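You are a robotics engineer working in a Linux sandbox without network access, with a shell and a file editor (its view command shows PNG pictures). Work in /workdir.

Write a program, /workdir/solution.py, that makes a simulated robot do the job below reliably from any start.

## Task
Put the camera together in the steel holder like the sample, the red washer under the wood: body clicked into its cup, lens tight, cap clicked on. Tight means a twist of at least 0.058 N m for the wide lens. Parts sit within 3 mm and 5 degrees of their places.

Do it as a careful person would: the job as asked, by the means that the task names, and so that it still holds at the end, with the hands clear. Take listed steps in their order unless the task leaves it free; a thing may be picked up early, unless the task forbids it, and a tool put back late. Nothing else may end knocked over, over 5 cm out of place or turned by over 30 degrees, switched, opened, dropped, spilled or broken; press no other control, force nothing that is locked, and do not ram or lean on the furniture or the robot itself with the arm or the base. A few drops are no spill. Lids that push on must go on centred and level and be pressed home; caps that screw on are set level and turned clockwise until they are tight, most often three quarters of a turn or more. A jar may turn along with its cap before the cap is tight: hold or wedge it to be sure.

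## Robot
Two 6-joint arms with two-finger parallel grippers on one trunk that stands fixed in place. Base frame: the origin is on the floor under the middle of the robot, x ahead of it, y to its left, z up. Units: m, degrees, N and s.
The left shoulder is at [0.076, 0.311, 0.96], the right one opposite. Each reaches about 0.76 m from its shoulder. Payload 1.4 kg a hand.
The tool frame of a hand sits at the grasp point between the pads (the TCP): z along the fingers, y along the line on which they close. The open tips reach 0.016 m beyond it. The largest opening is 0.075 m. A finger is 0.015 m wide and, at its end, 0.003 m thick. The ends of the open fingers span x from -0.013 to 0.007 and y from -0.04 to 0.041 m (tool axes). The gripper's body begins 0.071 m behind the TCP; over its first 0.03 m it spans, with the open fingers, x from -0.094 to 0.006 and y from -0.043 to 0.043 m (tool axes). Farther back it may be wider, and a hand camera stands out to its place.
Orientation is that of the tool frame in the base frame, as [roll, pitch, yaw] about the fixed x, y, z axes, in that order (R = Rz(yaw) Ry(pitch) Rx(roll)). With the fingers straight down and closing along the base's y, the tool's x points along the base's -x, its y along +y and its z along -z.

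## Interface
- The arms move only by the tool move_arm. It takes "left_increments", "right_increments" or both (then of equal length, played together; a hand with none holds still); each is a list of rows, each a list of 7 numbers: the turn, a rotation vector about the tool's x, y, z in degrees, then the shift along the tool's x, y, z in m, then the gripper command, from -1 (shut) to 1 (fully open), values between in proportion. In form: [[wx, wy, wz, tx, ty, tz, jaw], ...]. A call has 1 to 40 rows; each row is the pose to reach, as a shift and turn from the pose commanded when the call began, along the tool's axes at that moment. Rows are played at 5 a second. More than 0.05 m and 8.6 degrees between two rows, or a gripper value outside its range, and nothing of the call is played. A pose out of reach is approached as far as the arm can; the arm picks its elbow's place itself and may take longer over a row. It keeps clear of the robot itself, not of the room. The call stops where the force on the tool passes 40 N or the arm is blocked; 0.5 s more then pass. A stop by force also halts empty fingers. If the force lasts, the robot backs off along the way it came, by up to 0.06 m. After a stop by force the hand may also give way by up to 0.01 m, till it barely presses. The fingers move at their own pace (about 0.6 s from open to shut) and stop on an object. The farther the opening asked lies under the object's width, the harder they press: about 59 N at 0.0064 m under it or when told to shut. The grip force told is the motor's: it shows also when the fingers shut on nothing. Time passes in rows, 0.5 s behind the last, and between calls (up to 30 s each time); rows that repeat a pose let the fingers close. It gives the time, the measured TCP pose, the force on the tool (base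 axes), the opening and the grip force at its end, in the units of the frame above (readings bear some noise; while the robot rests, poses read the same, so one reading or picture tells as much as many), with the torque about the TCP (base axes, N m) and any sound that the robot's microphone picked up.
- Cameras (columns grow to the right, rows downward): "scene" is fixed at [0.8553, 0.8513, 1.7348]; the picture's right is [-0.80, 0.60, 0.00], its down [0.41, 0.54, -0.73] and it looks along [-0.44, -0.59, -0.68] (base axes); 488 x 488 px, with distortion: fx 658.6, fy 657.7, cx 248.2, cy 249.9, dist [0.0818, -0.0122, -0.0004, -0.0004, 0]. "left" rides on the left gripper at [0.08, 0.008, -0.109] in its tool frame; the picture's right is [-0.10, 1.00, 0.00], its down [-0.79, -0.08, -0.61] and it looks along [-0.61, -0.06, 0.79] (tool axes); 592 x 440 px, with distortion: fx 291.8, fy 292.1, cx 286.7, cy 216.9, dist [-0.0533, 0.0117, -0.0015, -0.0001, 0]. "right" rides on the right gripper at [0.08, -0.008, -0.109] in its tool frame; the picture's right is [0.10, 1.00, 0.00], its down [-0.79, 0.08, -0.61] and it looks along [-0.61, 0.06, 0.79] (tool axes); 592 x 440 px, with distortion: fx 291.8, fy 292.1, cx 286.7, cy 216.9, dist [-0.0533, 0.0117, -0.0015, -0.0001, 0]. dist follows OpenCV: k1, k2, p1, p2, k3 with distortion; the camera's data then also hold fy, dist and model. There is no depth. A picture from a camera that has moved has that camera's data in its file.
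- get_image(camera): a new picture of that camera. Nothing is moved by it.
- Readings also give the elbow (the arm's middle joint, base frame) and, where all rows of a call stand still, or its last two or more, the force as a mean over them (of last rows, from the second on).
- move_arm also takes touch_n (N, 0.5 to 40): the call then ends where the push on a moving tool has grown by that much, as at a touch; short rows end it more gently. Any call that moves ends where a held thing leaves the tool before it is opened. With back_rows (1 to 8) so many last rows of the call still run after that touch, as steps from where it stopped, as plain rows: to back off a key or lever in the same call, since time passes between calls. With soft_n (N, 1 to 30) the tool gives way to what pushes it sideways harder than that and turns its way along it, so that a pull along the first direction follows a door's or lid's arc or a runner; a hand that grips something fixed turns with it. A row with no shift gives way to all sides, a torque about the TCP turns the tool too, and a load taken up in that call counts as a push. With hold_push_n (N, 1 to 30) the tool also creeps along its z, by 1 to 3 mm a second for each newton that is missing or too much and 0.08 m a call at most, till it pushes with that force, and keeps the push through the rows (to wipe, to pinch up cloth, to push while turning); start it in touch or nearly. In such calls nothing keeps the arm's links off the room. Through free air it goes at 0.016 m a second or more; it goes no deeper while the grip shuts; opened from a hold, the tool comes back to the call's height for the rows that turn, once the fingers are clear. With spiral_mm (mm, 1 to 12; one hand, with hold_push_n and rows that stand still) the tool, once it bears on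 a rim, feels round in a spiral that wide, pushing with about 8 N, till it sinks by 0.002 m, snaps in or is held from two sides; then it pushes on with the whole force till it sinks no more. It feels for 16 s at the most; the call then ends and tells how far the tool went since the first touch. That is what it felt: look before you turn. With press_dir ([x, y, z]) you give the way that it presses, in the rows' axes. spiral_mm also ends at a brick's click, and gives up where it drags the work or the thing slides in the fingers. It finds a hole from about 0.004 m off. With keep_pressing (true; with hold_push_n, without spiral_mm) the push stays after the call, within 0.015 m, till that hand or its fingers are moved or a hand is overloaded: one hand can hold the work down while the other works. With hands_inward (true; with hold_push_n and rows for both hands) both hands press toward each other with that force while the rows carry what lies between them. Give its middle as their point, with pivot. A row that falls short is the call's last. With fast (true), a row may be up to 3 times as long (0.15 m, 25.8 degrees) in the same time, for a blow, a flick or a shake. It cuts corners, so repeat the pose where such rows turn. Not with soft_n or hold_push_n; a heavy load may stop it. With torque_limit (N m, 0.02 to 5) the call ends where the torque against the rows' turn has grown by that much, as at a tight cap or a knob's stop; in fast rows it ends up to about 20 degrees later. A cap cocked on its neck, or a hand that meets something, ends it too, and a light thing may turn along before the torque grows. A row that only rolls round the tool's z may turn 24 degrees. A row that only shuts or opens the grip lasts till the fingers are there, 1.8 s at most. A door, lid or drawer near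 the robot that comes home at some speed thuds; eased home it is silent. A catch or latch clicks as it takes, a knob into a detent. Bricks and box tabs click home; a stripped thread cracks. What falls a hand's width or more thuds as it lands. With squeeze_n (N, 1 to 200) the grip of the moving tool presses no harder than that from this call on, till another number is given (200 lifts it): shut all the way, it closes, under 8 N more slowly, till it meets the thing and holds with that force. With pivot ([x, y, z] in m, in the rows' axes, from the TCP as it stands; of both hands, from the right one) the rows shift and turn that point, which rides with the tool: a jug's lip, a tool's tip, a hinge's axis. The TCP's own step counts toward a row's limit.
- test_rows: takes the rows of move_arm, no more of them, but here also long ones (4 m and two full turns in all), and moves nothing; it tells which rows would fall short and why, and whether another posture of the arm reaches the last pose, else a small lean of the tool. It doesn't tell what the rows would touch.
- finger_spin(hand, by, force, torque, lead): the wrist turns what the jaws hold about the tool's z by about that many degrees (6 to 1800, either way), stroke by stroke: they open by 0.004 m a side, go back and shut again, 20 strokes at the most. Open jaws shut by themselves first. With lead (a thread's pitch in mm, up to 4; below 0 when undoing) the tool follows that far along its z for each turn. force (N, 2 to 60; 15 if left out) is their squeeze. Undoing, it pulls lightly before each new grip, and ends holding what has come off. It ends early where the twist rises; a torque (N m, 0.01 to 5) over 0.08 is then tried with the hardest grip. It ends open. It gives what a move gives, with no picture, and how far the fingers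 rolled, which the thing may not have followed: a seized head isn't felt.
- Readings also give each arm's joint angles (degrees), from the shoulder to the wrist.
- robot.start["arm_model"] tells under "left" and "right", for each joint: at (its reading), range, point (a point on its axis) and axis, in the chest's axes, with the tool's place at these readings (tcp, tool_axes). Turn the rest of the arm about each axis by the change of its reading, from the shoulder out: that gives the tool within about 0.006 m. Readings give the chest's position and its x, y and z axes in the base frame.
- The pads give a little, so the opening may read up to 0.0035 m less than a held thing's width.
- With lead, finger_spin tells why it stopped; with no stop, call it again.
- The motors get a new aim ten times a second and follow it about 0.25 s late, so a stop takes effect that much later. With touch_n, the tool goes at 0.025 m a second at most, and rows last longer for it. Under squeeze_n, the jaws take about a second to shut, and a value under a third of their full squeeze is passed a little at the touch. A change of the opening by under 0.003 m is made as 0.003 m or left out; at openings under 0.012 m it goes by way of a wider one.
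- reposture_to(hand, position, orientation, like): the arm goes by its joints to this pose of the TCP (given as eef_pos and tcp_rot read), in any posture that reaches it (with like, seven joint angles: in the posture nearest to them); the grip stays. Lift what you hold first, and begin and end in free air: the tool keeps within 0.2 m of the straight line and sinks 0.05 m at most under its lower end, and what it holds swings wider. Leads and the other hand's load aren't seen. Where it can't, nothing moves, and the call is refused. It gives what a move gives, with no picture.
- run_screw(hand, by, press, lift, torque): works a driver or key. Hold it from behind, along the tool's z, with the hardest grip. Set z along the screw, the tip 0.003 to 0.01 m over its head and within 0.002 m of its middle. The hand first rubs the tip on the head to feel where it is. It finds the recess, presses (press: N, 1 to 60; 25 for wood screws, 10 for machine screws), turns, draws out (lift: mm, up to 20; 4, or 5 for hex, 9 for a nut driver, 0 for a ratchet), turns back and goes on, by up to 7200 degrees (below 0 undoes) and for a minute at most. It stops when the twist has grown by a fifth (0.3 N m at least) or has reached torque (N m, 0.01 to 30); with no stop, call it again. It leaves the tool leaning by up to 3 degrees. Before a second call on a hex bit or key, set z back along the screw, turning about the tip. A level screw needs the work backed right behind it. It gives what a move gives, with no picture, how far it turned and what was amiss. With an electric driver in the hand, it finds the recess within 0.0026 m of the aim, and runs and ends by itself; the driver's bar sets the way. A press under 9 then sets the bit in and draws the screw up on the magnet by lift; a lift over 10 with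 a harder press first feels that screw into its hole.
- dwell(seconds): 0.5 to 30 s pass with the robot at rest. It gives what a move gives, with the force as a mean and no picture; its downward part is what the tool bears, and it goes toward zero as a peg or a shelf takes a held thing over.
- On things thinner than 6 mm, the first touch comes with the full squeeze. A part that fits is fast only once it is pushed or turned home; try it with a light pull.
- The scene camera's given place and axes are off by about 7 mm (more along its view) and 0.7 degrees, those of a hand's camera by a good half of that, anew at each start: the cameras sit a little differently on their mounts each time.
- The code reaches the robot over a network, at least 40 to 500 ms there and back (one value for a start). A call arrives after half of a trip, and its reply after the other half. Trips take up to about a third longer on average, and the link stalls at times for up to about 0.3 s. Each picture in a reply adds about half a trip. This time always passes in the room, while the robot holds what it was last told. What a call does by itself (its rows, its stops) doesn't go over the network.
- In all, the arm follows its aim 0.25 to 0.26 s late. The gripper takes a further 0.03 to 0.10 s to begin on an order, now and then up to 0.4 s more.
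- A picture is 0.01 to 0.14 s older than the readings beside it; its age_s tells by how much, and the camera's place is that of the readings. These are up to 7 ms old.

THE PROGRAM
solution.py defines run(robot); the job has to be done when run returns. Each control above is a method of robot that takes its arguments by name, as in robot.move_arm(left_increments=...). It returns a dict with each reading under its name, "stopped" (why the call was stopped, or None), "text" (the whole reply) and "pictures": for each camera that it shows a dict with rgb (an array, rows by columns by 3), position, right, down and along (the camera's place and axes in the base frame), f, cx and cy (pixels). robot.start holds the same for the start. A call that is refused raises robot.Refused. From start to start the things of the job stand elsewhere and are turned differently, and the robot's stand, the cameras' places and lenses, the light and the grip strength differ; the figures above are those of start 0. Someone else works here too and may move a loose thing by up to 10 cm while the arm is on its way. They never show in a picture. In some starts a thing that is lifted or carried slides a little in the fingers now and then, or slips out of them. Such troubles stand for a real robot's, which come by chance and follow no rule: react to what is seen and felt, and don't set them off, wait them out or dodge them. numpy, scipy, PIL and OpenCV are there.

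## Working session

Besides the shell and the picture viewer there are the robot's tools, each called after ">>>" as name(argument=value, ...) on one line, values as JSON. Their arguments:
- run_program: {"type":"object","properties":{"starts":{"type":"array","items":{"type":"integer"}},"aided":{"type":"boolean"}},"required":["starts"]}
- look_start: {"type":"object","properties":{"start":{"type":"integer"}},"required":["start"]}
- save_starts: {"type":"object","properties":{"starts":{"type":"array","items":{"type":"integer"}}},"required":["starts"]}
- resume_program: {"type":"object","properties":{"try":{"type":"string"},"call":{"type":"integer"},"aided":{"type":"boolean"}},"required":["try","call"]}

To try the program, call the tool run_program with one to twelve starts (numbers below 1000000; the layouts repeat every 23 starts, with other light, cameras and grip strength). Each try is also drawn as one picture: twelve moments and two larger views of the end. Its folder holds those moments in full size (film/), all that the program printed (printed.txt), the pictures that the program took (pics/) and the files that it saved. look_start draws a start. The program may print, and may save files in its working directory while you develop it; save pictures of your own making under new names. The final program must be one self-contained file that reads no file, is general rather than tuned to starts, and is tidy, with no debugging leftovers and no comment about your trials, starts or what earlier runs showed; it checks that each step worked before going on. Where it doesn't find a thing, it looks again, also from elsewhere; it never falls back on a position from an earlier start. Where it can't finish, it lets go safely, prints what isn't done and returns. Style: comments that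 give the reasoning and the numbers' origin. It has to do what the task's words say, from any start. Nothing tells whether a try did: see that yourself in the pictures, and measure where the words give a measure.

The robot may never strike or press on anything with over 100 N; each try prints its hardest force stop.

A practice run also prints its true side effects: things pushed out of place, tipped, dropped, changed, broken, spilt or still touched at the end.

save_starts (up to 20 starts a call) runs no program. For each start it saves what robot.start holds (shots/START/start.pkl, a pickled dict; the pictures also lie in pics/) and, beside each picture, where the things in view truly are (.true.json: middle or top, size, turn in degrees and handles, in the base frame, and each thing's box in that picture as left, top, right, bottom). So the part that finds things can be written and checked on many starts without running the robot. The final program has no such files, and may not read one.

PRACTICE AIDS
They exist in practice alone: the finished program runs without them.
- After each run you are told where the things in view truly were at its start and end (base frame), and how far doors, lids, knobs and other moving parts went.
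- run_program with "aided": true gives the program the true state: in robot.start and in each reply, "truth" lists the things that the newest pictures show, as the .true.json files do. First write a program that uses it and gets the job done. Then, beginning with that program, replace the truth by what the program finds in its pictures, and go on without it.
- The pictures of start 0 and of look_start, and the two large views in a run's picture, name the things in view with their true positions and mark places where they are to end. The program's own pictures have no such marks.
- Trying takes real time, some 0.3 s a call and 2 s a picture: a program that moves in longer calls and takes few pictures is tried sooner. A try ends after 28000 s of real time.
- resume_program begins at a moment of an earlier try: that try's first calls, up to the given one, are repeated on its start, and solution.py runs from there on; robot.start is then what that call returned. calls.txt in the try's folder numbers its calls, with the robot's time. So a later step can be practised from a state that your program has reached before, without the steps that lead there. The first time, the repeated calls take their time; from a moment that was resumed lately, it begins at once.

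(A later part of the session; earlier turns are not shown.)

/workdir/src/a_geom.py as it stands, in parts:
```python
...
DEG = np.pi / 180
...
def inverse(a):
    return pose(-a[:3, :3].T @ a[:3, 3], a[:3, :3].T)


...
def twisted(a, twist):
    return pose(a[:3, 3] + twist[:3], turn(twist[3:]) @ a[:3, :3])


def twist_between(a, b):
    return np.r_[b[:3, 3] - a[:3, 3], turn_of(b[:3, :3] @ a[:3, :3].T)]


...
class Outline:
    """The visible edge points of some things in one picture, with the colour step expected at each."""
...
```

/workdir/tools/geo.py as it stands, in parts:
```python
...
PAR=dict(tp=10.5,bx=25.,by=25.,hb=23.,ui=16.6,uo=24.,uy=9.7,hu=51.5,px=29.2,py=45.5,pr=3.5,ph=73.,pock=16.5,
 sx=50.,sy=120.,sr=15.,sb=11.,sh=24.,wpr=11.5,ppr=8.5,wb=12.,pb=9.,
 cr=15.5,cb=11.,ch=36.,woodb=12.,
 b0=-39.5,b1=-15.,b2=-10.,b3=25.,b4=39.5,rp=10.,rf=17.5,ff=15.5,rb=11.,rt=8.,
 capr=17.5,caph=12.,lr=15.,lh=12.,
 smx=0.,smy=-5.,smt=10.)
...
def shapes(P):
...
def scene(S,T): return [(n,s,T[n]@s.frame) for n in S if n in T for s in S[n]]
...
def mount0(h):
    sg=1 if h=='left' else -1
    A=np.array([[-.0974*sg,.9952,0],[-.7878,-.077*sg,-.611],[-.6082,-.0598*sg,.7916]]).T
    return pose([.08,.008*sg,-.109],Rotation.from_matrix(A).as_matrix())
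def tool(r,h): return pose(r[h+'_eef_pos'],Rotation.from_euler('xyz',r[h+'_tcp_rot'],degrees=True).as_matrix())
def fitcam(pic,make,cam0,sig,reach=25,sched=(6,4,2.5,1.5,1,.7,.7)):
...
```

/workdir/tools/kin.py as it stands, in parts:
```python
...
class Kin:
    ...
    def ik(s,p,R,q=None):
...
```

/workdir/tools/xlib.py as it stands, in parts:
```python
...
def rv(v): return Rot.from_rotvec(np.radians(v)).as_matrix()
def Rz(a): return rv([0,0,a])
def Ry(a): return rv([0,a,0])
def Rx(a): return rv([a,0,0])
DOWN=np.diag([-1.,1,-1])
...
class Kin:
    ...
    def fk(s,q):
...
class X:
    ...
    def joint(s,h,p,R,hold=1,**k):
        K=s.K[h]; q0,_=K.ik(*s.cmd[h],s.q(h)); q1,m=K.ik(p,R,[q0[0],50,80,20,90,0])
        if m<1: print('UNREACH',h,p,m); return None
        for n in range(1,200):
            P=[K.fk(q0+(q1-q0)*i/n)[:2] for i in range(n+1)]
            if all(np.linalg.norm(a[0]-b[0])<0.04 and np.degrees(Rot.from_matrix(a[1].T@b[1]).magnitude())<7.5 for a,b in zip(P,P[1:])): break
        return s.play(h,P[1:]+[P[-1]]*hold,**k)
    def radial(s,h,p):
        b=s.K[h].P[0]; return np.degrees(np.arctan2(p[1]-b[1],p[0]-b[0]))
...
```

View /workdir/view/a.png

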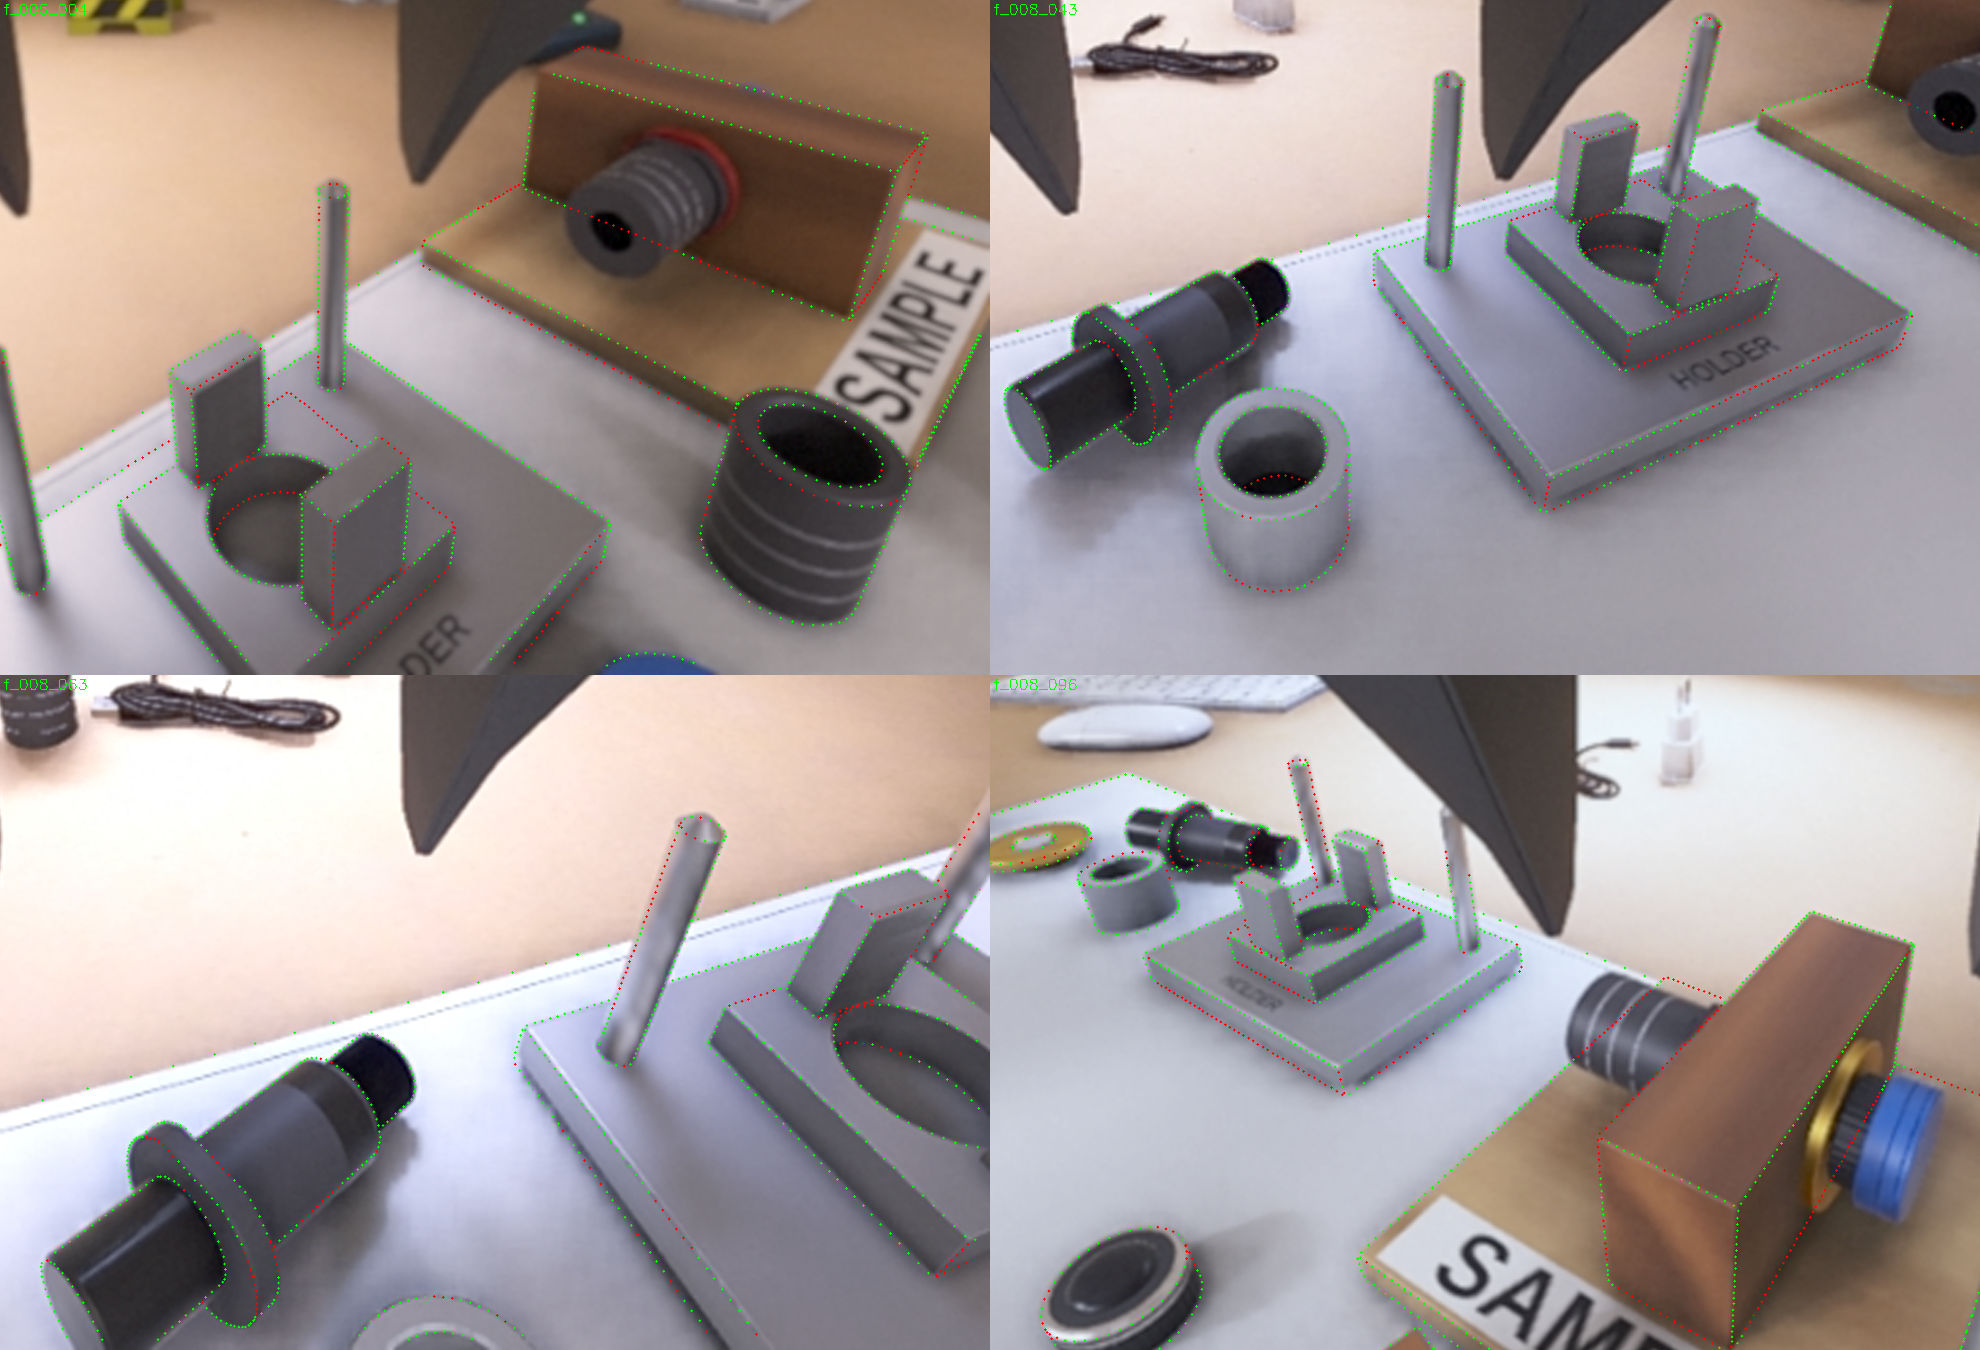

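```bash
cd /workdir
cat > tools/an2.py <<'EOF'
from geo import *
from kin import Kin
V=pickle.load(open('view/V.pkl','rb')); S=shapes(PAR)
for run in ('005','007','008'):
  for h in ('left','right'):
    W=[v for v in V if v['run'][5:8]==run and v['cam']==h]
    if not W: continue
    K=Kin(W[0]['st'],h); m0=W[0]['mount']; m=twisted(m0,np.median([twist_between(m0,v['mount']) for v in W],0))
    print(run,h,twist_between(mount0(h),m)*[1e3,1e3,1e3,57,57,57])
    for v in W:
        pic=v['pic']
        sc,cam,o,tw,rms=fitcam(pic,lambda c:Outline(pic,c,scene(S,v['T']),set(S)),v['fit'],[.012]*3+[3*DEG]*3,0,sched=(2,1.5,1,.7,.7,.6))
        Tt=cam@inverse(m); Tr=tool(v['read'],h); q=np.array(v['read'][h+'_joint angles'])[[0,1,3,4,5,6]]
        qr,_=K.ik(Tr[:3,3],Tr[:3,:3],q); qt,_=K.ik(Tt[:3,3],Tt[:3,:3],q)
        print(v['i'],f'{sc:.2f} {rms:.2f}',qr,qt-qr,twist_between(Tr,Tt)*[1e3,1e3,1e3,57.3,57.3,57.3])
EOF
python3 tools/an2.py
```

```text
005 left [  2.95   1.24 -10.89   0.1    0.17  -0.11]
4 0.63 0.49 [32.73 47.39 65.98 35.74 89.86 -0.41] [-0.47  0.36 -0.46  0.78 -0.21 -0.55] [ 1.07  4.48 -1.81  0.45  0.52 -0.1 ]
7 0.66 0.49 [ 32.38  71.92  18.06  73.52 102.18  36.81] [-0.29  1.94 -3.25  1.99 -0.19 -0.4 ] [-0.04  2.9  -3.25  0.39  0.75 -0.13]
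10 0.59 0.51 [32.65 33.23 96.67  4.11 90.07  0.16] [-0.52  0.27 -0.17  0.52 -0.35 -0.7 ] [ 1.23  4.33 -2.58  0.55  0.38 -0.23]
14 0.54 0.41 [42.15 40.53 82.34 56.13 89.89 -0.35] [-0.7   0.76 -0.8   0.74 -0.15 -0.39] [ 2.94  3.59 -1.58  0.35  0.61  0.31]
18 0.56 0.47 [42.63 57.27 58.85 62.78 89.89 -0.28] [-0.7   0.58 -0.48  0.4  -0.1  -0.37] [ 3.11  4.58 -2.37  0.27  0.44  0.33]
22 0.54 0.54 [32.64 47.67 76.84 54.22 90.1  49.43] [-0.52  0.71 -0.98  0.95 -0.04 -0.39] [ 1.96  3.5  -1.02  0.34  0.6   0.13]
26 0.54 0.51 [ 52.92  47.54  77.44  54.32  89.94 -49.29] [-0.61  0.69 -0.27  0.42 -0.13 -0.18] [ 1.92  4.39 -3.76  0.59  0.61  0.42]
30 0.52 0.52 [ 42.89  29.68 104.81  19.71  90.06  -0.29] [-0.41  0.31  0.03  0.15 -0.25 -0.71] [ 0.86  3.17 -2.53  0.39  0.3  -0.34]
34 0.55 0.58 [45.08 61.99 49.31 39.7  90.13  0.06] [-0.77  1.01 -1.13  1.11 -0.47 -0.82] [ 3.68  6.25 -4.92  0.68  0.72 -0.18]
007 left [-0.33 -0.67 -3.67  0.23  0.26 -0.37]
4 0.57 0.53 [22.62 39.82 76.21 18.77 90.71  0.51] [-1.03  4.33 -6.77  7.34 -1.33 -1.95] [  2.31   7.64 -13.92   2.17   4.41  -1.31]
7 0.58 0.53 [22.85 40.51 75.17 19.63 90.78  0.89] [-1.25  4.39 -6.87  7.33 -1.36 -1.99] [  3.23   9.68 -13.91   2.15   4.37  -1.13]
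10 0.58 0.54 [23.22 41.05 74.45 20.62 91.78  1.96] [-1.39  4.31 -6.7   7.17 -1.41 -2.08] [  3.36  10.97 -13.84   2.15   4.33  -1.11]
13 0.58 0.51 [23.92 41.57 73.79 21.61 92.84  2.72] [-1.39  4.4  -6.91  7.33 -1.37 -2.13] [  3.43  11.11 -13.57   2.25   4.37  -1.12]
16 0.60 0.53 [24.49 42.02 73.35 22.57 93.92  3.99] [-1.46  4.31 -6.77  7.23 -1.45 -2.21] [  3.26  11.67 -13.21   2.24   4.36  -1.17]
19 0.59 0.52 [24.18 42.12 73.21 21.98 93.52  3.59] [-1.13  4.28 -6.64  7.18 -1.24 -2.06] [  1.96   9.33 -13.86   2.33   4.36  -1.24]
22 0.60 0.54 [23.91 42.05 73.32 21.51 93.01  2.78] [-1.08  4.37 -6.76  7.23 -1.37 -2.1 ] [  1.93   8.4  -14.21   2.26   4.39  -1.4 ]
25 0.58 0.53 [23.27 42.05 73.75 20.63 91.66  1.64] [-1.05  4.4  -6.78  7.3  -1.29 -1.98] [  1.8    8.32 -14.58   2.22   4.44  -1.29]
28 0.58 0.55 [22.65 41.97 74.34 19.59 90.8   0.82] [-1.04  4.42 -6.72  7.19 -1.25 -1.91] [  2.05   8.19 -15.01   2.16   4.4   -1.22]
31 0.58 0.54 [21.98 41.6  75.09 18.71 89.65 -0.16] [-1.    4.51 -6.89  7.36 -1.3  -1.84] [  1.99   7.51 -15.24   2.07   4.5   -1.24]
34 0.57 0.53 [21.46 41.17 75.74 17.4  88.68 -1.29] [-0.98  4.5  -6.85  7.43 -1.31 -1.81] [  1.85   7.34 -15.71   2.06   4.58  -1.24]
37 0.57 0.54 [20.88 40.58 76.39 16.37 87.76 -2.21] [-0.94  4.54 -6.95  7.55 -1.23 -1.76] [  2.02   7.1  -15.95   2.09   4.62  -1.18]
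40 0.56 0.51 [20.17 40.25 76.55 15.78 86.69 -3.13] [-0.84  4.28 -6.58  7.41 -0.95 -1.58] [  1.28   6.96 -15.62   2.11   4.56  -0.95]
43 0.56 0.53 [20.47 40.25 77.02 15.9  87.11 -2.89] [-1.22  4.43 -6.74  7.33 -1.34 -1.83] [  3.03   9.43 -15.67   1.96   4.51  -1.02]
46 0.55 0.53 [20.95 40.32 76.92 16.48 88.05 -2.25] [-1.32  4.41 -6.83  7.44 -1.45 -1.89] [  3.21  10.05 -15.     1.95   4.54  -1.05]
49 0.56 0.53 [21.49 40.29 76.28 17.64 88.85 -1.12] [-1.33  4.47 -7.01  7.57 -1.42 -1.9 ] [  3.38  10.19 -14.47   2.02   4.54  -1.03]
52 0.57 0.54 [22.16 40.36 75.46 18.77 89.98 -0.03] [-1.32  4.4  -6.92  7.47 -1.34 -1.91] [  3.32  10.38 -14.08   2.1    4.46  -0.99]
55 0.57 0.53 [22.72 40.61 75.07 19.52 90.99  0.79] [-1.37  4.42 -6.95  7.41 -1.44 -2.01] [  3.58  10.57 -13.93   2.11   4.43  -1.08]
58 0.59 0.52 [23.34 41.22 74.22 20.68 91.83  1.9 ] [-1.37  4.35 -6.8   7.29 -1.39 -2.05] [  3.25  10.91 -13.83   2.17   4.38  -1.09]
61 0.60 0.54 [23.93 41.8  73.52 21.86 93.01  2.8 ] [-1.4   4.4  -6.87  7.29 -1.39 -2.06] [  3.29  11.12 -13.76   2.19   4.4   -1.08]
64 0.61 0.53 [24.49 42.25 72.99 22.82 94.14  3.93] [-1.46  4.34 -6.9   7.31 -1.48 -2.25] [  3.37  11.57 -12.9    2.23   4.36  -1.22]
69 0.59 0.53 [22.61 42.02 75.42 19.35 90.23  0.88] [-1.13  4.29 -6.67  7.19 -1.28 -1.96] [  2.27   8.86 -13.92   2.09   4.33  -1.2 ]
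71 0.55 0.51 [22.09 42.2  73.07 18.03 88.96 -1.17] [-1.11  4.53 -7.18  7.74 -1.19 -1.8 ] [  2.52   9.09 -15.12   2.22   4.54  -1.01]
73 0.56 0.51 [22.11 38.99 75.27 18.63 89.92 -0.27] [-1.04  4.48 -6.85  7.38 -1.13 -1.82] [  2.82   8.21 -15.24   2.27   4.46  -1.05]
75 0.58 0.53 [22.66 42.11 74.48 18.84 92.2   1.82] [-1.13  4.54 -7.07  7.51 -1.24 -1.89] [  2.62   8.95 -14.87   2.21   4.53  -1.1 ]
008 left [-2.95 -1.73  0.39  0.25  0.25 -0.24]
31 0.62 0.53 [27.88 28.86 97.61 17.73 89.64 -0.5 ] [-0.28  0.63 -0.81  1.13  0.57  0.92] [ 0.82  3.32 -2.42  0.39  0.87  1.37]
35 0.68 0.44 [ 33.84  29.36  94.88  24.92 108.97  30.11] [-0.31  0.72 -0.76  0.82  0.77  0.85] [ 2.21  3.63 -2.27  0.49  0.27  1.39]
39 0.62 0.50 [ 21.86  30.75  93.22  25.77  70.27 -31.03] [ 0.22  0.36 -0.86  1.52  1.12  1.49] [-1.95  1.31 -0.84  0.82  1.29  1.57]
43 0.64 0.49 [17.17 29.31 96.77 27.92 89.63 -0.75] [ 0.02  0.68 -1.02  1.09  0.47  1.17] [ 0.28  0.23 -1.    0.15  0.74  1.24]
47 0.63 0.53 [44.1  43.71 78.15 37.04 89.72 -0.46] [-0.35  0.81 -0.8   1.13  0.92  0.8 ] [ 1.95  5.12 -3.5   1.21  0.42  1.42]
51 0.61 0.56 [ 48.31  27.45 117.76  -7.95 106.37  17.46] [-0.54  0.54 -0.14  0.43  0.7   0.3 ] [ 2.89  5.95 -4.08  0.78  0.26  1.23]
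55 0.72 0.53 [-6.86 32.28 95.17 31.85 90.28  0.23] [ 0.12  0.58 -0.92  0.97  0.45  1.74] [ 0.35 -0.88 -0.52 -0.26  0.59  1.68]
59 0.70 0.60 [ -2.23  17.19 130.5  -10.63 106.8   17.65] [-0.14  0.41 -0.36  0.4   0.4   1.58] [ 0.24  1.05 -1.58 -0.73 -0.03  1.52]
63 0.68 0.48 [13.16 49.98 65.15 43.97 90.25  0.15] [-0.35  1.48 -2.5   2.02  0.25  1.17] [ 1.62  2.7  -1.62  0.05  1.    1.54]
67 0.69 0.55 [ 17.12  31.11 109.73  -3.97 106.51  17.07] [-0.42  0.64 -1.01  1.12  0.2   0.9 ] [ 1.77  3.15 -1.86 -0.27  0.6   1.19]
71 0.67 0.44 [ 33.78  18.3  118.92  21.98  89.99  -0.02] [-0.4   0.42 -0.22  0.41  0.93  0.99] [ 1.45  4.38 -1.79  0.77  0.21  1.65]
75 0.63 0.51 [ 40.51   6.13 149.63 -18.35 108.12  19.18] [-0.65  0.64  0.02 -0.3   0.42  0.27] [ 2.16  4.4  -2.71  0.29  0.12  1.12]
79 0.68 0.52 [  5.82  18.99 117.71  22.4   90.33  -0.17] [ 0.    0.65 -1.03  1.08  0.42  1.42] [ 0.78  0.04 -0.15 -0.03  0.7   1.48]
83 0.70 0.46 [ 12.17   6.43 148.74 -17.75 107.84  18.74] [-0.54  0.44 -0.79  1.04  0.14  1.07] [ 1.32  2.59 -0.7  -0.5   0.46  1.38]
87 0.70 0.51 [ 4.15 36.91 89.4  33.09 90.45  0.14] [ 0.09  0.62 -1.01  0.96  0.4   1.54] [ 0.52 -0.76 -0.52 -0.12  0.56  1.5 ]
91 0.68 0.60 [  8.38  22.23 125.75 -11.   106.86  17.56] [-0.16  0.58 -0.48  0.44  0.49  1.34] [ 0.62  1.56 -2.33 -0.49  0.21  1.43]
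008 right [-0.29  4.06 -1.08  0.12  0.08 -0.39]
96 0.65 0.46 [20.77 23.94 98.06 32.31 89.55 -0.93] [-0.82  0.21 -0.07  0.29 -1.56 -2.13] [ 0.22 -3.43 -1.4   0.33  0.53  1.77]
100 0.59 0.44 [ 25.04  20.5  107.61  18.02 103.01  19.37] [-0.83  0.27 -0.06  0.24 -1.44 -2.21] [ 0.12 -4.15 -2.54 -0.39  0.84  1.77]
104 0.57 0.53 [ 25.23  25.96 102.12  41.23  90.38  -0.07] [-0.92  0.05  0.14  0.01 -1.29 -2.02] [ 0.71 -3.72 -0.85  0.74  0.54  1.3 ]
108 0.62 0.56 [ 25.05  -0.19 146.13  -6.53  89.87  -0.27] [-0.75  0.18  0.31 -0.09 -1.55 -2.29] [-1.23 -2.29 -2.42 -0.43  0.2   2.  ]
112 0.66 0.50 [38.04 36.08 86.87 16.35 89.56 -0.27] [-0.97  0.32 -0.47  1.34 -1.24 -2.35] [ 2.12 -7.54 -2.69 -1.14  0.56  1.63]
116 0.65 0.46 [ 46.46  37.09  87.05  16.28 115.23  27.96] [-1.25  0.75 -0.57  0.55 -1.76 -3.12] [ 5.09 -7.28 -5.56 -1.75  1.1   2.07]
120 0.61 0.50 [40.67 37.79 88.11 33.41 90.26  0.16] [-0.76  0.42 -0.2   0.45 -1.13 -2.36] [ 1.74 -4.59 -2.57 -0.24  0.66  1.85]
```

```bash
cd /workdir; cat > /tmp/body.py <<'EOF'
def body(x,robot):
    T={t['name']:np.array(t['centre']) for t in robot.start['truth']}
    B=T['red washer']+[.055,-.205,0]; H=np.array([B[0]+.06,B[1],0.795])
    rng=np.random.default_rng(1)
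    for h,sg in (('left',1),('right',-1)):
        K=x.K[h]; n=0; home=x.cmd[h]
        x.joint(h,np.array([0.33,sg*0.3,0.97]),Rz(-sg*20)@Ry(-20)@DOWN)
        c=np.array([0.08,0.008*sg,-0.109]); a=rv([0,16,0])@np.array([-0.61,-0.06*sg,0.79])
        for it in range(20000):
            tg=H+[rng.uniform(-.12,.03),sg*rng.uniform(-.08,.2),-.02]
            R=Rz(x.radial(h,tg)+rng.uniform(-75,75))@Ry(-rng.uniform(-20,55))@Rx(rng.uniform(-25,25))@DOWN
            p=tg-R@(c+a*rng.uniform(.17,.32))
            if p[2]<.885 or (p+R@c)[2]<.9 or (p+R@[-.094,0,-.07])[2]<.9 or sg*p[1]<-.05: continue
            q,m=K.ik(p,R,[x.radial(h,tg)*-sg,50,80,20,90,0])
            if m<5 or q[2]<30: continue
            q0,_=K.ik(*x.cmd[h],x.q(h))
            if min(K.fk(q0+(q-q0)*s)[0][2] for s in np.linspace(0,1,8))<.88: continue
            x.joint(h,p,R,hold=3); x.pic(h); n+=1
            if n==14: break
        x.joint(h,x.cmd[h][0]+[-.03,0,.03],x.cmd[h][1])
        x.joint(h,np.array([0.25,sg*0.45,0.98]),Rz(sg*30)@DOWN)
EOF
cat tools/xlib.py /tmp/body.py > solution.py
```

```text
(no output)
```

>>> run_program(starts=[5,1,2,3,4,6], aided=true)

```text
start 5: the program ran to its end; ended at 95 s after 62 calls; force stops 0; side effects: none; picture: runs/009_start5/film.png
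truly, at the start (base frame, m): grooved cup middle [0.498, 0.087, 0.776], turned -115.0 degrees; red washer middle [0.54, 0.265, 0.767], turned -90.0 degrees; door piece middle [0.533, -0.09, 0.775], turned -90.0 degrees; brass plate middle [0.635, 0.27, 0.767], turned -90.0 degrees; camera body middle [0.468, 0.151, 0.769], turned -77.0 degrees; wide lens middle [0.501, 0.024, 0.766], turned 32.0 degrees; lens cap middle [0.471, -0.08, 0.764], turned -140.0 degrees; camera sample middle [0.643, -0.13, 0.788], turned -90.0 degrees; white kit board middle [0.595, 0.06, 0.766], turned -90.0 degrees
truly, at the end (base frame, m): grooved cup middle [0.498, 0.087, 0.776], turned -115.0 degrees; red washer middle [0.54, 0.265, 0.767], turned -90.0 degrees; door piece middle [0.527, -0.164, 0.775], turned -89.0 degrees; brass plate middle [0.635, 0.27, 0.767], turned -90.0 degrees; camera body middle [0.468, 0.151, 0.769], turned -77.0 degrees; wide lens middle [0.501, 0.024, 0.766], turned 32.0 degrees; lens cap middle [0.471, -0.08, 0.764], turned -140.0 degrees
truly, parts that move: left mouse button turns from 0 (shut) to 2 (open) degrees: -0 at the start, -0 to -0 on the way, -0 at the end; right mouse button turns from 0 (shut) to 2 (open) degrees: -0 at the start, -0 to -0 on the way, -0 at the end; right arrow key slides from 0 (shut) to 2 (open) mm: -0 at the start, -0 to -0 on the way, -0 at the end; camera antenna turns from 0 (shut) to 90 (open) degrees: 1.3 at the start, 1.3 to 1.3 on the way, 1.3 at the end; focus ring turns from 0 (shut) to 120 (open) degrees: 60 at the start, 60 to 60 on the way, 60 at the end; scroll wheel turns from 0 (shut) to 360 (open) degrees: -0 at the start, -0 to -0 on the way, -0 at the end; power bank button slides from 0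 (shut) to 2 (open) mm: -0 at the start, -0 to -0 on the way, -0 at the end

start 1: the program ran to its end; ended at 85 s after 62 calls; force stops 0; side effects: none; picture: runs/009_start1/film.png
truly, at the start (base frame, m): grooved cup middle [0.431, 0.081, 0.776], turned 41.0 degrees; red washer middle [0.49, 0.165, 0.767], turned -90.0 degrees; door piece middle [0.43, -0.274, 0.775], turned -112.0 degrees; brass plate middle [0.585, 0.17, 0.767], turned -90.0 degrees; camera body middle [0.43, 0.141, 0.772], turned -60.0 degrees; wide lens middle [0.545, 0.085, 0.766], turned 13.0 degrees; lens cap middle [0.416, -0.021, 0.763], turned 6.0 degrees; white kit board middle [0.545, -0.04, 0.766], turned -90.0 degrees; camera sample middle [0.593, -0.23, 0.788], turned -90.0 degrees; camera holder middle [0.605, -0.04, 0.795], turned -90.0 degrees
truly, at the end (base frame, m): grooved cup middle [0.431, 0.081, 0.776], turned 41.0 degrees; red washer middle [0.49, 0.165, 0.767], turned -90.0 degrees; door piece middle [0.43, -0.274, 0.775], turned -112.0 degrees; brass plate middle [0.585, 0.17, 0.767], turned -90.0 degrees; camera body middle [0.43, 0.141, 0.772], turned -60.0 degrees; wide lens middle [0.545, 0.085, 0.766], turned 13.0 degrees; lens cap middle [0.416, -0.021, 0.763], turned 6.0 degrees; left mouse button middle [0.687, 0.369, 0.763], turned to -0.0 degrees (shut 0.0, open 2.0); scroll wheel middle [0.694, 0.381, 0.764], turned to -0.0 degrees (shut 0.0, open 360.0); right mouse button middle [0.707, 0.382, 0.763], turned to -0.0 degrees (shut 0.0, open 2.0); computer mouse middle [0.712, 0.35, 0.762], turned 120.0 degrees; fisheye lens middle [0.851, 0.108, 0.835], turned -90.0 degrees; camera antenna middle [0.838, 0.1, 0.817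], turned to 1.3 degrees (shut 0.0, open 90.0); door camera middle [0.851, 0.108, 0.792], turned -152.0 degrees; plastic grass middle [0.985, 0.405, 0.83], turned -73.0 degrees; rear cover middle [0.851, 0.108, 0.768], turned -152.0 degrees
truly, parts that move: left mouse button turns from 0 (shut) to 2 (open) degrees: -0 at the start, -0 to -0 on the way, -0 at the end; scroll wheel turns from 0 (shut) to 360 (open) degrees: -0 at the start, -0 to -0 on the way, -0 at the end; right mouse button turns from 0 (shut) to 2 (open) degrees: -0 at the start, -0 to -0 on the way, -0 at the end; camera antenna turns from 0 (shut) to 90 (open) degrees: 1.3 at the start, 1.3 to 1.3 on the way, 1.3 at the end; focus ring turns from 0 (shut) to 120 (open) degrees: 60 at the start, 60 to 60 on the way, 60 at the end; space key slides from 0 (shut) to 2 (open) mm: -0 at the start, -0 to -0 on the way, -0 at the end; left alt key slides from 0 (shut) to 2 (open) mm: -0 at the start, -0 to -0 on the way, -0 at the end; right alt key slides from 0 (shut) to 2 (open) mm: -0 at the start, -0 to -0 on the way, -0 at the end
   ! left hand out of reach, approached as far as the arm can: row 12 (row 12: the arm would meet the other arm; short by 0.01 m and 1.0 degrees)
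   ! left hand out of reach, approached as far as the arm can: row 1 (row 1: the arm would meet the other arm; short by 0.019 m and 7.0 degrees)
   ! left hand out of reach, approached as far as the arm can: row 3 (row 3: the arm would meet the other arm; short by 0.015 m and 3.0 degrees)
   ! left hand out of reach, approached as far as the arm can: row 2 (row 2: joint 4 at its end (1 is at the shoulder); short by 0.005 m and 2.0 degrees)
   ! left hand out of reach, approached as far as the arm can: row 12 (row 12: joint 4 at its end (1 is at the shoulder); short by 0.008 m and 3.0 degrees)

start 2: the program ran to its end; ended at 94 s after 62 calls; force stops 0; side effects: none; picture: runs/009_start2/film.png
truly, at the start (base frame, m): grooved cup middle [0.379, 0.032, 0.776], turned -14.0 degrees; red washer middle [0.44, 0.215, 0.767], turned -90.0 degrees; door piece middle [0.425, -0.093, 0.775], turned -80.0 degrees; brass plate middle [0.535, 0.22, 0.767], turned -90.0 degrees; camera body middle [0.436, 0.042, 0.772], turned 48.0 degrees; wide lens middle [0.557, 0.286, 0.766], turned 173.0 degrees; lens cap middle [0.451, 0.161, 0.764], turned -2.0 degrees; white kit board middle [0.495, 0.01, 0.766], turned -90.0 degrees; camera sample middle [0.543, -0.18, 0.788], turned -90.0 degrees; camera holder middle [0.555, 0.01, 0.795], turned -90.0 degrees; left mouse button middle [0.637, 0.419, 0.763], turned to -0.0 degrees (shut 0.0, open 2.0)
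truly, at the end (base frame, m): grooved cup middle [0.379, 0.032, 0.776], turned -14.0 degrees; red washer middle [0.44, 0.215, 0.767], turned -90.0 degrees; door piece middle [0.425, -0.093, 0.775], turned -80.0 degrees; brass plate middle [0.535, 0.22, 0.767], turned -90.0 degrees; camera body middle [0.436, 0.042, 0.772], turned 48.0 degrees; wide lens middle [0.557, 0.286, 0.766], turned 173.0 degrees; lens cap middle [0.451, 0.161, 0.764], turned -2.0 degrees; computer mouse middle [0.662, 0.4, 0.762], turned 120.0 degrees; camera sample middle [0.543, -0.18, 0.788], turned -90.0 degrees
truly, parts that move: left mouse button turns from 0 (shut) to 2 (open) degrees: -0 at the start, -0 to -0 on the way, -0 at the end; right mouse button turns from 0 (shut) to 2 (open) degrees: -0 at the start, -0 to -0 on the way, -0 at the end; camera antenna turns from 0 (shut) to 90 (open) degrees: 1.3 at the start, 1.3 to 1.3 on the way, 1.3 at the end; focus ring turns from 0 (shut) to 120 (open) degrees: 60 at the start, 60 to 60 on the way, 60 at the end; down arrow key slides from 0 (shut) to 2 (open) mm: -0 at the start, -0 to -0 on the way, -0 at the end; right arrow key slides from 0 (shut) to 2 (open) mm: -0 at the start, -0 to -0 on the way, -0 at the end; scroll wheel turns from 0 (shut) to 360 (open) degrees: -0 at the start, -0 to -0 on the way, -0 at the end; left arrow key slides from 0 (shut) to 2 (open) mm: -0 at the start, -0 to -0 on the way, -0 at the end
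   ! left hand out of reach, approached as far as the arm can: row 9 (row 9: the arm would meet the other arm; short by 0.025 m and 2.0 degrees)
   ! left hand out of reach, approached as far as the arm can: row 2 (row 2: the arm would meet the other arm; short by 0.006 m and 2.0 degrees)
   ! left hand out of reach, approached as far as the arm can: row 6 (row 6: the arm would meet the other arm; short by 0.007 m and 4.0 degrees)

start 3: the program ran to its end; ended at 121 s after 62 calls; force stops 0; side effects: none; picture: runs/009_start3/film.png
truly, at the start (base frame, m): grooved cup middle [0.383, -0.033, 0.776], turned 8.0 degrees; red washer middle [0.44, 0.215, 0.767], turned -90.0 degrees; door piece middle [0.433, -0.14, 0.775], turned -90.0 degrees; brass plate middle [0.535, 0.22, 0.767], turned -90.0 degrees; camera body middle [0.526, 0.296, 0.772], turned -119.0 degrees; wide lens middle [0.379, 0.154, 0.766], turned 98.0 degrees; lens cap middle [0.466, 0.03, 0.764], turned -160.0 degrees; camera sample middle [0.543, -0.18, 0.788], turned -90.0 degrees; white kit board middle [0.495, 0.01, 0.766], turned -90.0 degrees; camera holder middle [0.555, 0.01, 0.795], turned -90.0 degrees
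truly, at the end (base frame, m): grooved cup middle [0.383, -0.033, 0.776], turned 8.0 degrees; red washer middle [0.44, 0.215, 0.767], turned -90.0 degrees; door piece middle [0.433, -0.14, 0.775], turned -90.0 degrees; brass plate middle [0.535, 0.22, 0.767], turned -90.0 degrees; camera body middle [0.526, 0.296, 0.772], turned -119.0 degrees; wide lens middle [0.379, 0.154, 0.766], turned 98.0 degrees; lens cap middle [0.466, 0.03, 0.764], turned -160.0 degrees; computer mouse middle [0.662, 0.4, 0.762], turned 120.0 degrees
truly, parts that move: left mouse button turns from 0 (shut) to 2 (open) degrees: -0 at the start, -0 to -0 on the way, -0 at the end; right mouse button turns from 0 (shut) to 2 (open) degrees: -0 at the start, -0 to -0 on the way, -0 at the end; camera antenna turns from 0 (shut) to 90 (open) degrees: 1.3 at the start, 1.3 to 1.3 on the way, 1.3 at the end; focus ring turns from 0 (shut) to 120 (open) degrees: 60 at the start, 60 to 60 on the way, 60 at the end; right arrow key slides from 0 (shut) to 2 (open) mm: -0 at the start, -0 to -0 on the way, -0 at the end; left arrow key slides from 0 (shut) to 2 (open) mm: -0 at the start, -0 to -0 on the way, -0 at the end; scroll wheel turns from 0 (shut) to 360 (open) degrees: -0 at the start, -0 to -0 on the way, -0 at the end; function key slides from 0 (shut) to 2 (open) mm: -0 at the start, -0 to -0 on the way, -0 at the end
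   ! left hand out of reach, approached as far as the arm can: row 2 (row 2: the arm would meet the other arm; short by 0.01 m and 4.0 degrees)
   ! left hand out of reach, approached as far as the arm can: row 5 (row 5: the arm would meet the other arm; short by 0.011 m and 6.0 degrees)

start 4: the program ran to its end; ended at 78 s after 62 calls; force stops 0; side effects: none; picture: runs/009_start4/film.png
truly, at the start (base frame, m): grooved cup middle [0.546, 0.191, 0.776], turned 11.0 degrees; red washer middle [0.54, 0.115, 0.767], turned -90.0 degrees; door piece middle [0.498, -0.329, 0.775], turned -133.0 degrees; brass plate middle [0.635, 0.12, 0.767], turned -90.0 degrees; camera body middle [0.594, 0.191, 0.772], turned -49.0 degrees; wide lens middle [0.482, -0.026, 0.766], turned -16.0 degrees; lens cap middle [0.485, 0.04, 0.764], turned 83.0 degrees; white kit board middle [0.595, -0.09, 0.766], turned -90.0 degrees; camera holder middle [0.655, -0.09, 0.795], turned -90.0 degrees; camera sample middle [0.643, -0.28, 0.788], turned -90.0 degrees
truly, at the end (base frame, m): grooved cup middle [0.546, 0.191, 0.776], turned 11.0 degrees; red washer middle [0.54, 0.115, 0.767], turned -90.0 degrees; door piece middle [0.498, -0.329, 0.775], turned -133.0 degrees; brass plate middle [0.635, 0.12, 0.767], turned -90.0 degrees; camera body middle [0.594, 0.191, 0.772], turned -49.0 degrees; wide lens middle [0.482, -0.026, 0.766], turned -16.0 degrees; lens cap middle [0.485, 0.04, 0.764], turned 83.0 degrees; camera sample middle [0.643, -0.28, 0.788], turned -90.0 degrees; white kit board middle [0.595, -0.09, 0.766], turned -90.0 degrees; camera holder middle [0.655, -0.09, 0.795], turned -90.0 degrees; computer mouse middle [0.762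, 0.3, 0.762], turned 120.0 degrees; power bank middle [0.821, -0.456, 0.761], turned -20.0 degrees; camera antenna middle [0.888, 0.05, 0.817], turned to 1.3 degrees (shut 0.0, open 90.0); fisheye lens middle [0.901, 0.058, 0.835], turned -90.0 degrees; focus ring middle [0.901, 0.058, 0.824], turned to 60.0 degrees (shut 0.0, open 120.0); door camera middle [0.901, 0.058, 0.792], turned -152.0 degrees
truly, parts that move: camera antenna turns from 0 (shut) to 90 (open) degrees: 1.3 at the start, 1.3 to 1.3 on the way, 1.3 at the end; focus ring turns from 0 (shut) to 120 (open) degrees: 60 at the start, 60 to 60 on the way, 60 at the end; left mouse button turns from 0 (shut) to 2 (open) degrees: -0 at the start, -0 to -0 on the way, -0 at the end; right mouse button turns from 0 (shut) to 2 (open) degrees: -0 at the start, -0 to -0 on the way, -0 at the end
his posture; short by 0.006 m and 6.0 degrees)
   ! left hand out of reach, approached as far as the arm can: row 1 (row 1: the arm can't take that pose from this posture; short by 0.013 m and 6.0 degrees)
   ! left hand out of reach, approached as far as the arm can: row 1 (row 1: the arm can't take that pose from this posture; short by 0.015 m and 5.0 degrees)
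   ! left hand out of reach, approached as far as the arm can: row 1 (row 1: the arm would meet the other arm; short by 0.011 m and 4.0 degrees)
   ! left hand out of reach, approached as far as the arm can: row 1 (row 1: the arm would meet the other arm; short by 0.006 m and 5.0 degrees)
   ! left hand out of reach, approached as far as the arm can: row 1 (row 1: the arm can't take that pose from this posture; short by 0.003 m and 7.0 degrees)
   ! left hand out of reach, approached as far as the arm can: row 1 (row 1: the arm would meet the other arm; short by 0.003 m and 6.0 degrees)
   ! left hand out of reach, approached as far as the arm can: row 1 (row 1: the arm can't take that pose from this posture; short by 0.034 m and 0.0 degrees)
   ! left hand out of reach, approached as far as the arm can: row 1 (row 1: the arm can't take that pose from this posture; short by 0.039 m and 3.0 degrees)
   ! right hand out of reach, approached as far as the arm can: row 18 (row 18: the arm would meet the other arm; short by 0.009 m and 7.0 degrees)
   ! right hand out of reach, approached as far as the arm can: row 8 (row 8: joint 4 at its end (1 is at the shoulder); short by 0.012 m and 6.0 degrees)
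   ! right hand out of reach, approached as far as the arm can: row 3 (row 3: joint 4 at its end (1 is at the shoulder); short by 0.005 m and 5.0 degrees)
   ! right hand out of reach, approached as far as the arm can: row 1 (row 1: the arm would meet the other arm; short by 0.018 m and 3.0 degrees)
   ! right hand out of reach, approached as far as the arm can: row 1 (row 1: joint 4 at its end (1 is at the shoulder); short by 0.002 m and 4.0 degrees)
   ! right hand out of reach, approached as far as the arm can: row 3 (row 3: joint 4 at its end (1 is at the shoulder); short by 0.01 m and 6.0 degrees)
   ! right hand out of reach, approached as far as the arm can: row 1 (row 1: joint 4 at its end (1 is at the shoulder); short by 0.021 m and 5.0 degrees)
   ! right hand out of reach, approached as far as the arm can: row 1 (row 1: joint 4 at its end (1 is at the shoulder); short by 0.013 m and 2.0 degrees)

start 6: the program ran to its end; ended at 111 s after 62 calls; force stops 0; side effects: none; picture: runs/009_start6/film.png
truly, at the start (base frame, m): grooved cup middle [0.443, -0.005, 0.765], turned 99.0 degrees; red washer middle [0.54, 0.265, 0.767], turned -90.0 degrees; door piece middle [0.497, -0.148, 0.775], turned 77.0 degrees; brass plate middle [0.635, 0.27, 0.767], turned -90.0 degrees; camera body middle [0.537, 0.017, 0.772], turned 156.0 degrees; wide lens middle [0.528, 0.342, 0.766], turned 124.0 degrees; lens cap middle [0.472, 0.179, 0.764], turned 49.0 degrees; camera sample middle [0.643, -0.13, 0.788], turned -90.0 degrees; white kit board middle [0.595, 0.06, 0.766], turned -90.0 degrees
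truly, at the end (base frame, m): grooved cup middle [0.443, -0.005, 0.765], turned 99.0 degrees; red washer middle [0.54, 0.265, 0.767], turned -90.0 degrees; door piece middle [0.497, -0.148, 0.775], turned 77.0 degrees; brass plate middle [0.635, 0.27, 0.767], turned -90.0 degrees; camera body middle [0.537, 0.017, 0.772], turned 156.0 degrees; wide lens middle [0.528, 0.342, 0.766], turned 124.0 degrees; lens cap middle [0.472, 0.179, 0.764], turned 49.0 degrees
truly, parts that move: camera antenna turns from 0 (shut) to 90 (open) degrees: 1.3 at the start, 1.3 to 1.3 on the way, 1.3 at the end; focus ring turns from 0 (shut) to 120 (open) degrees: 60 at the start, 60 to 60 on the way, 60 at the end; left mouse button turns from 0 (shut) to 2 (open) degrees: -0 at the start, -0 to -0 on the way, -0 at the end; right mouse button turns from 0 (shut) to 2 (open) degrees: -0 at the start, -0 to -0 on the way, -0 at the end; scroll wheel turns from 0 (shut) to 360 (open) degrees: -0 at the start, -0 to -0 on the way, -0 at the end; power bank button slides from 0 (shut) to 2 (open) mm: -0 at the start, -0 to -0 on the way, -0 at the end
```

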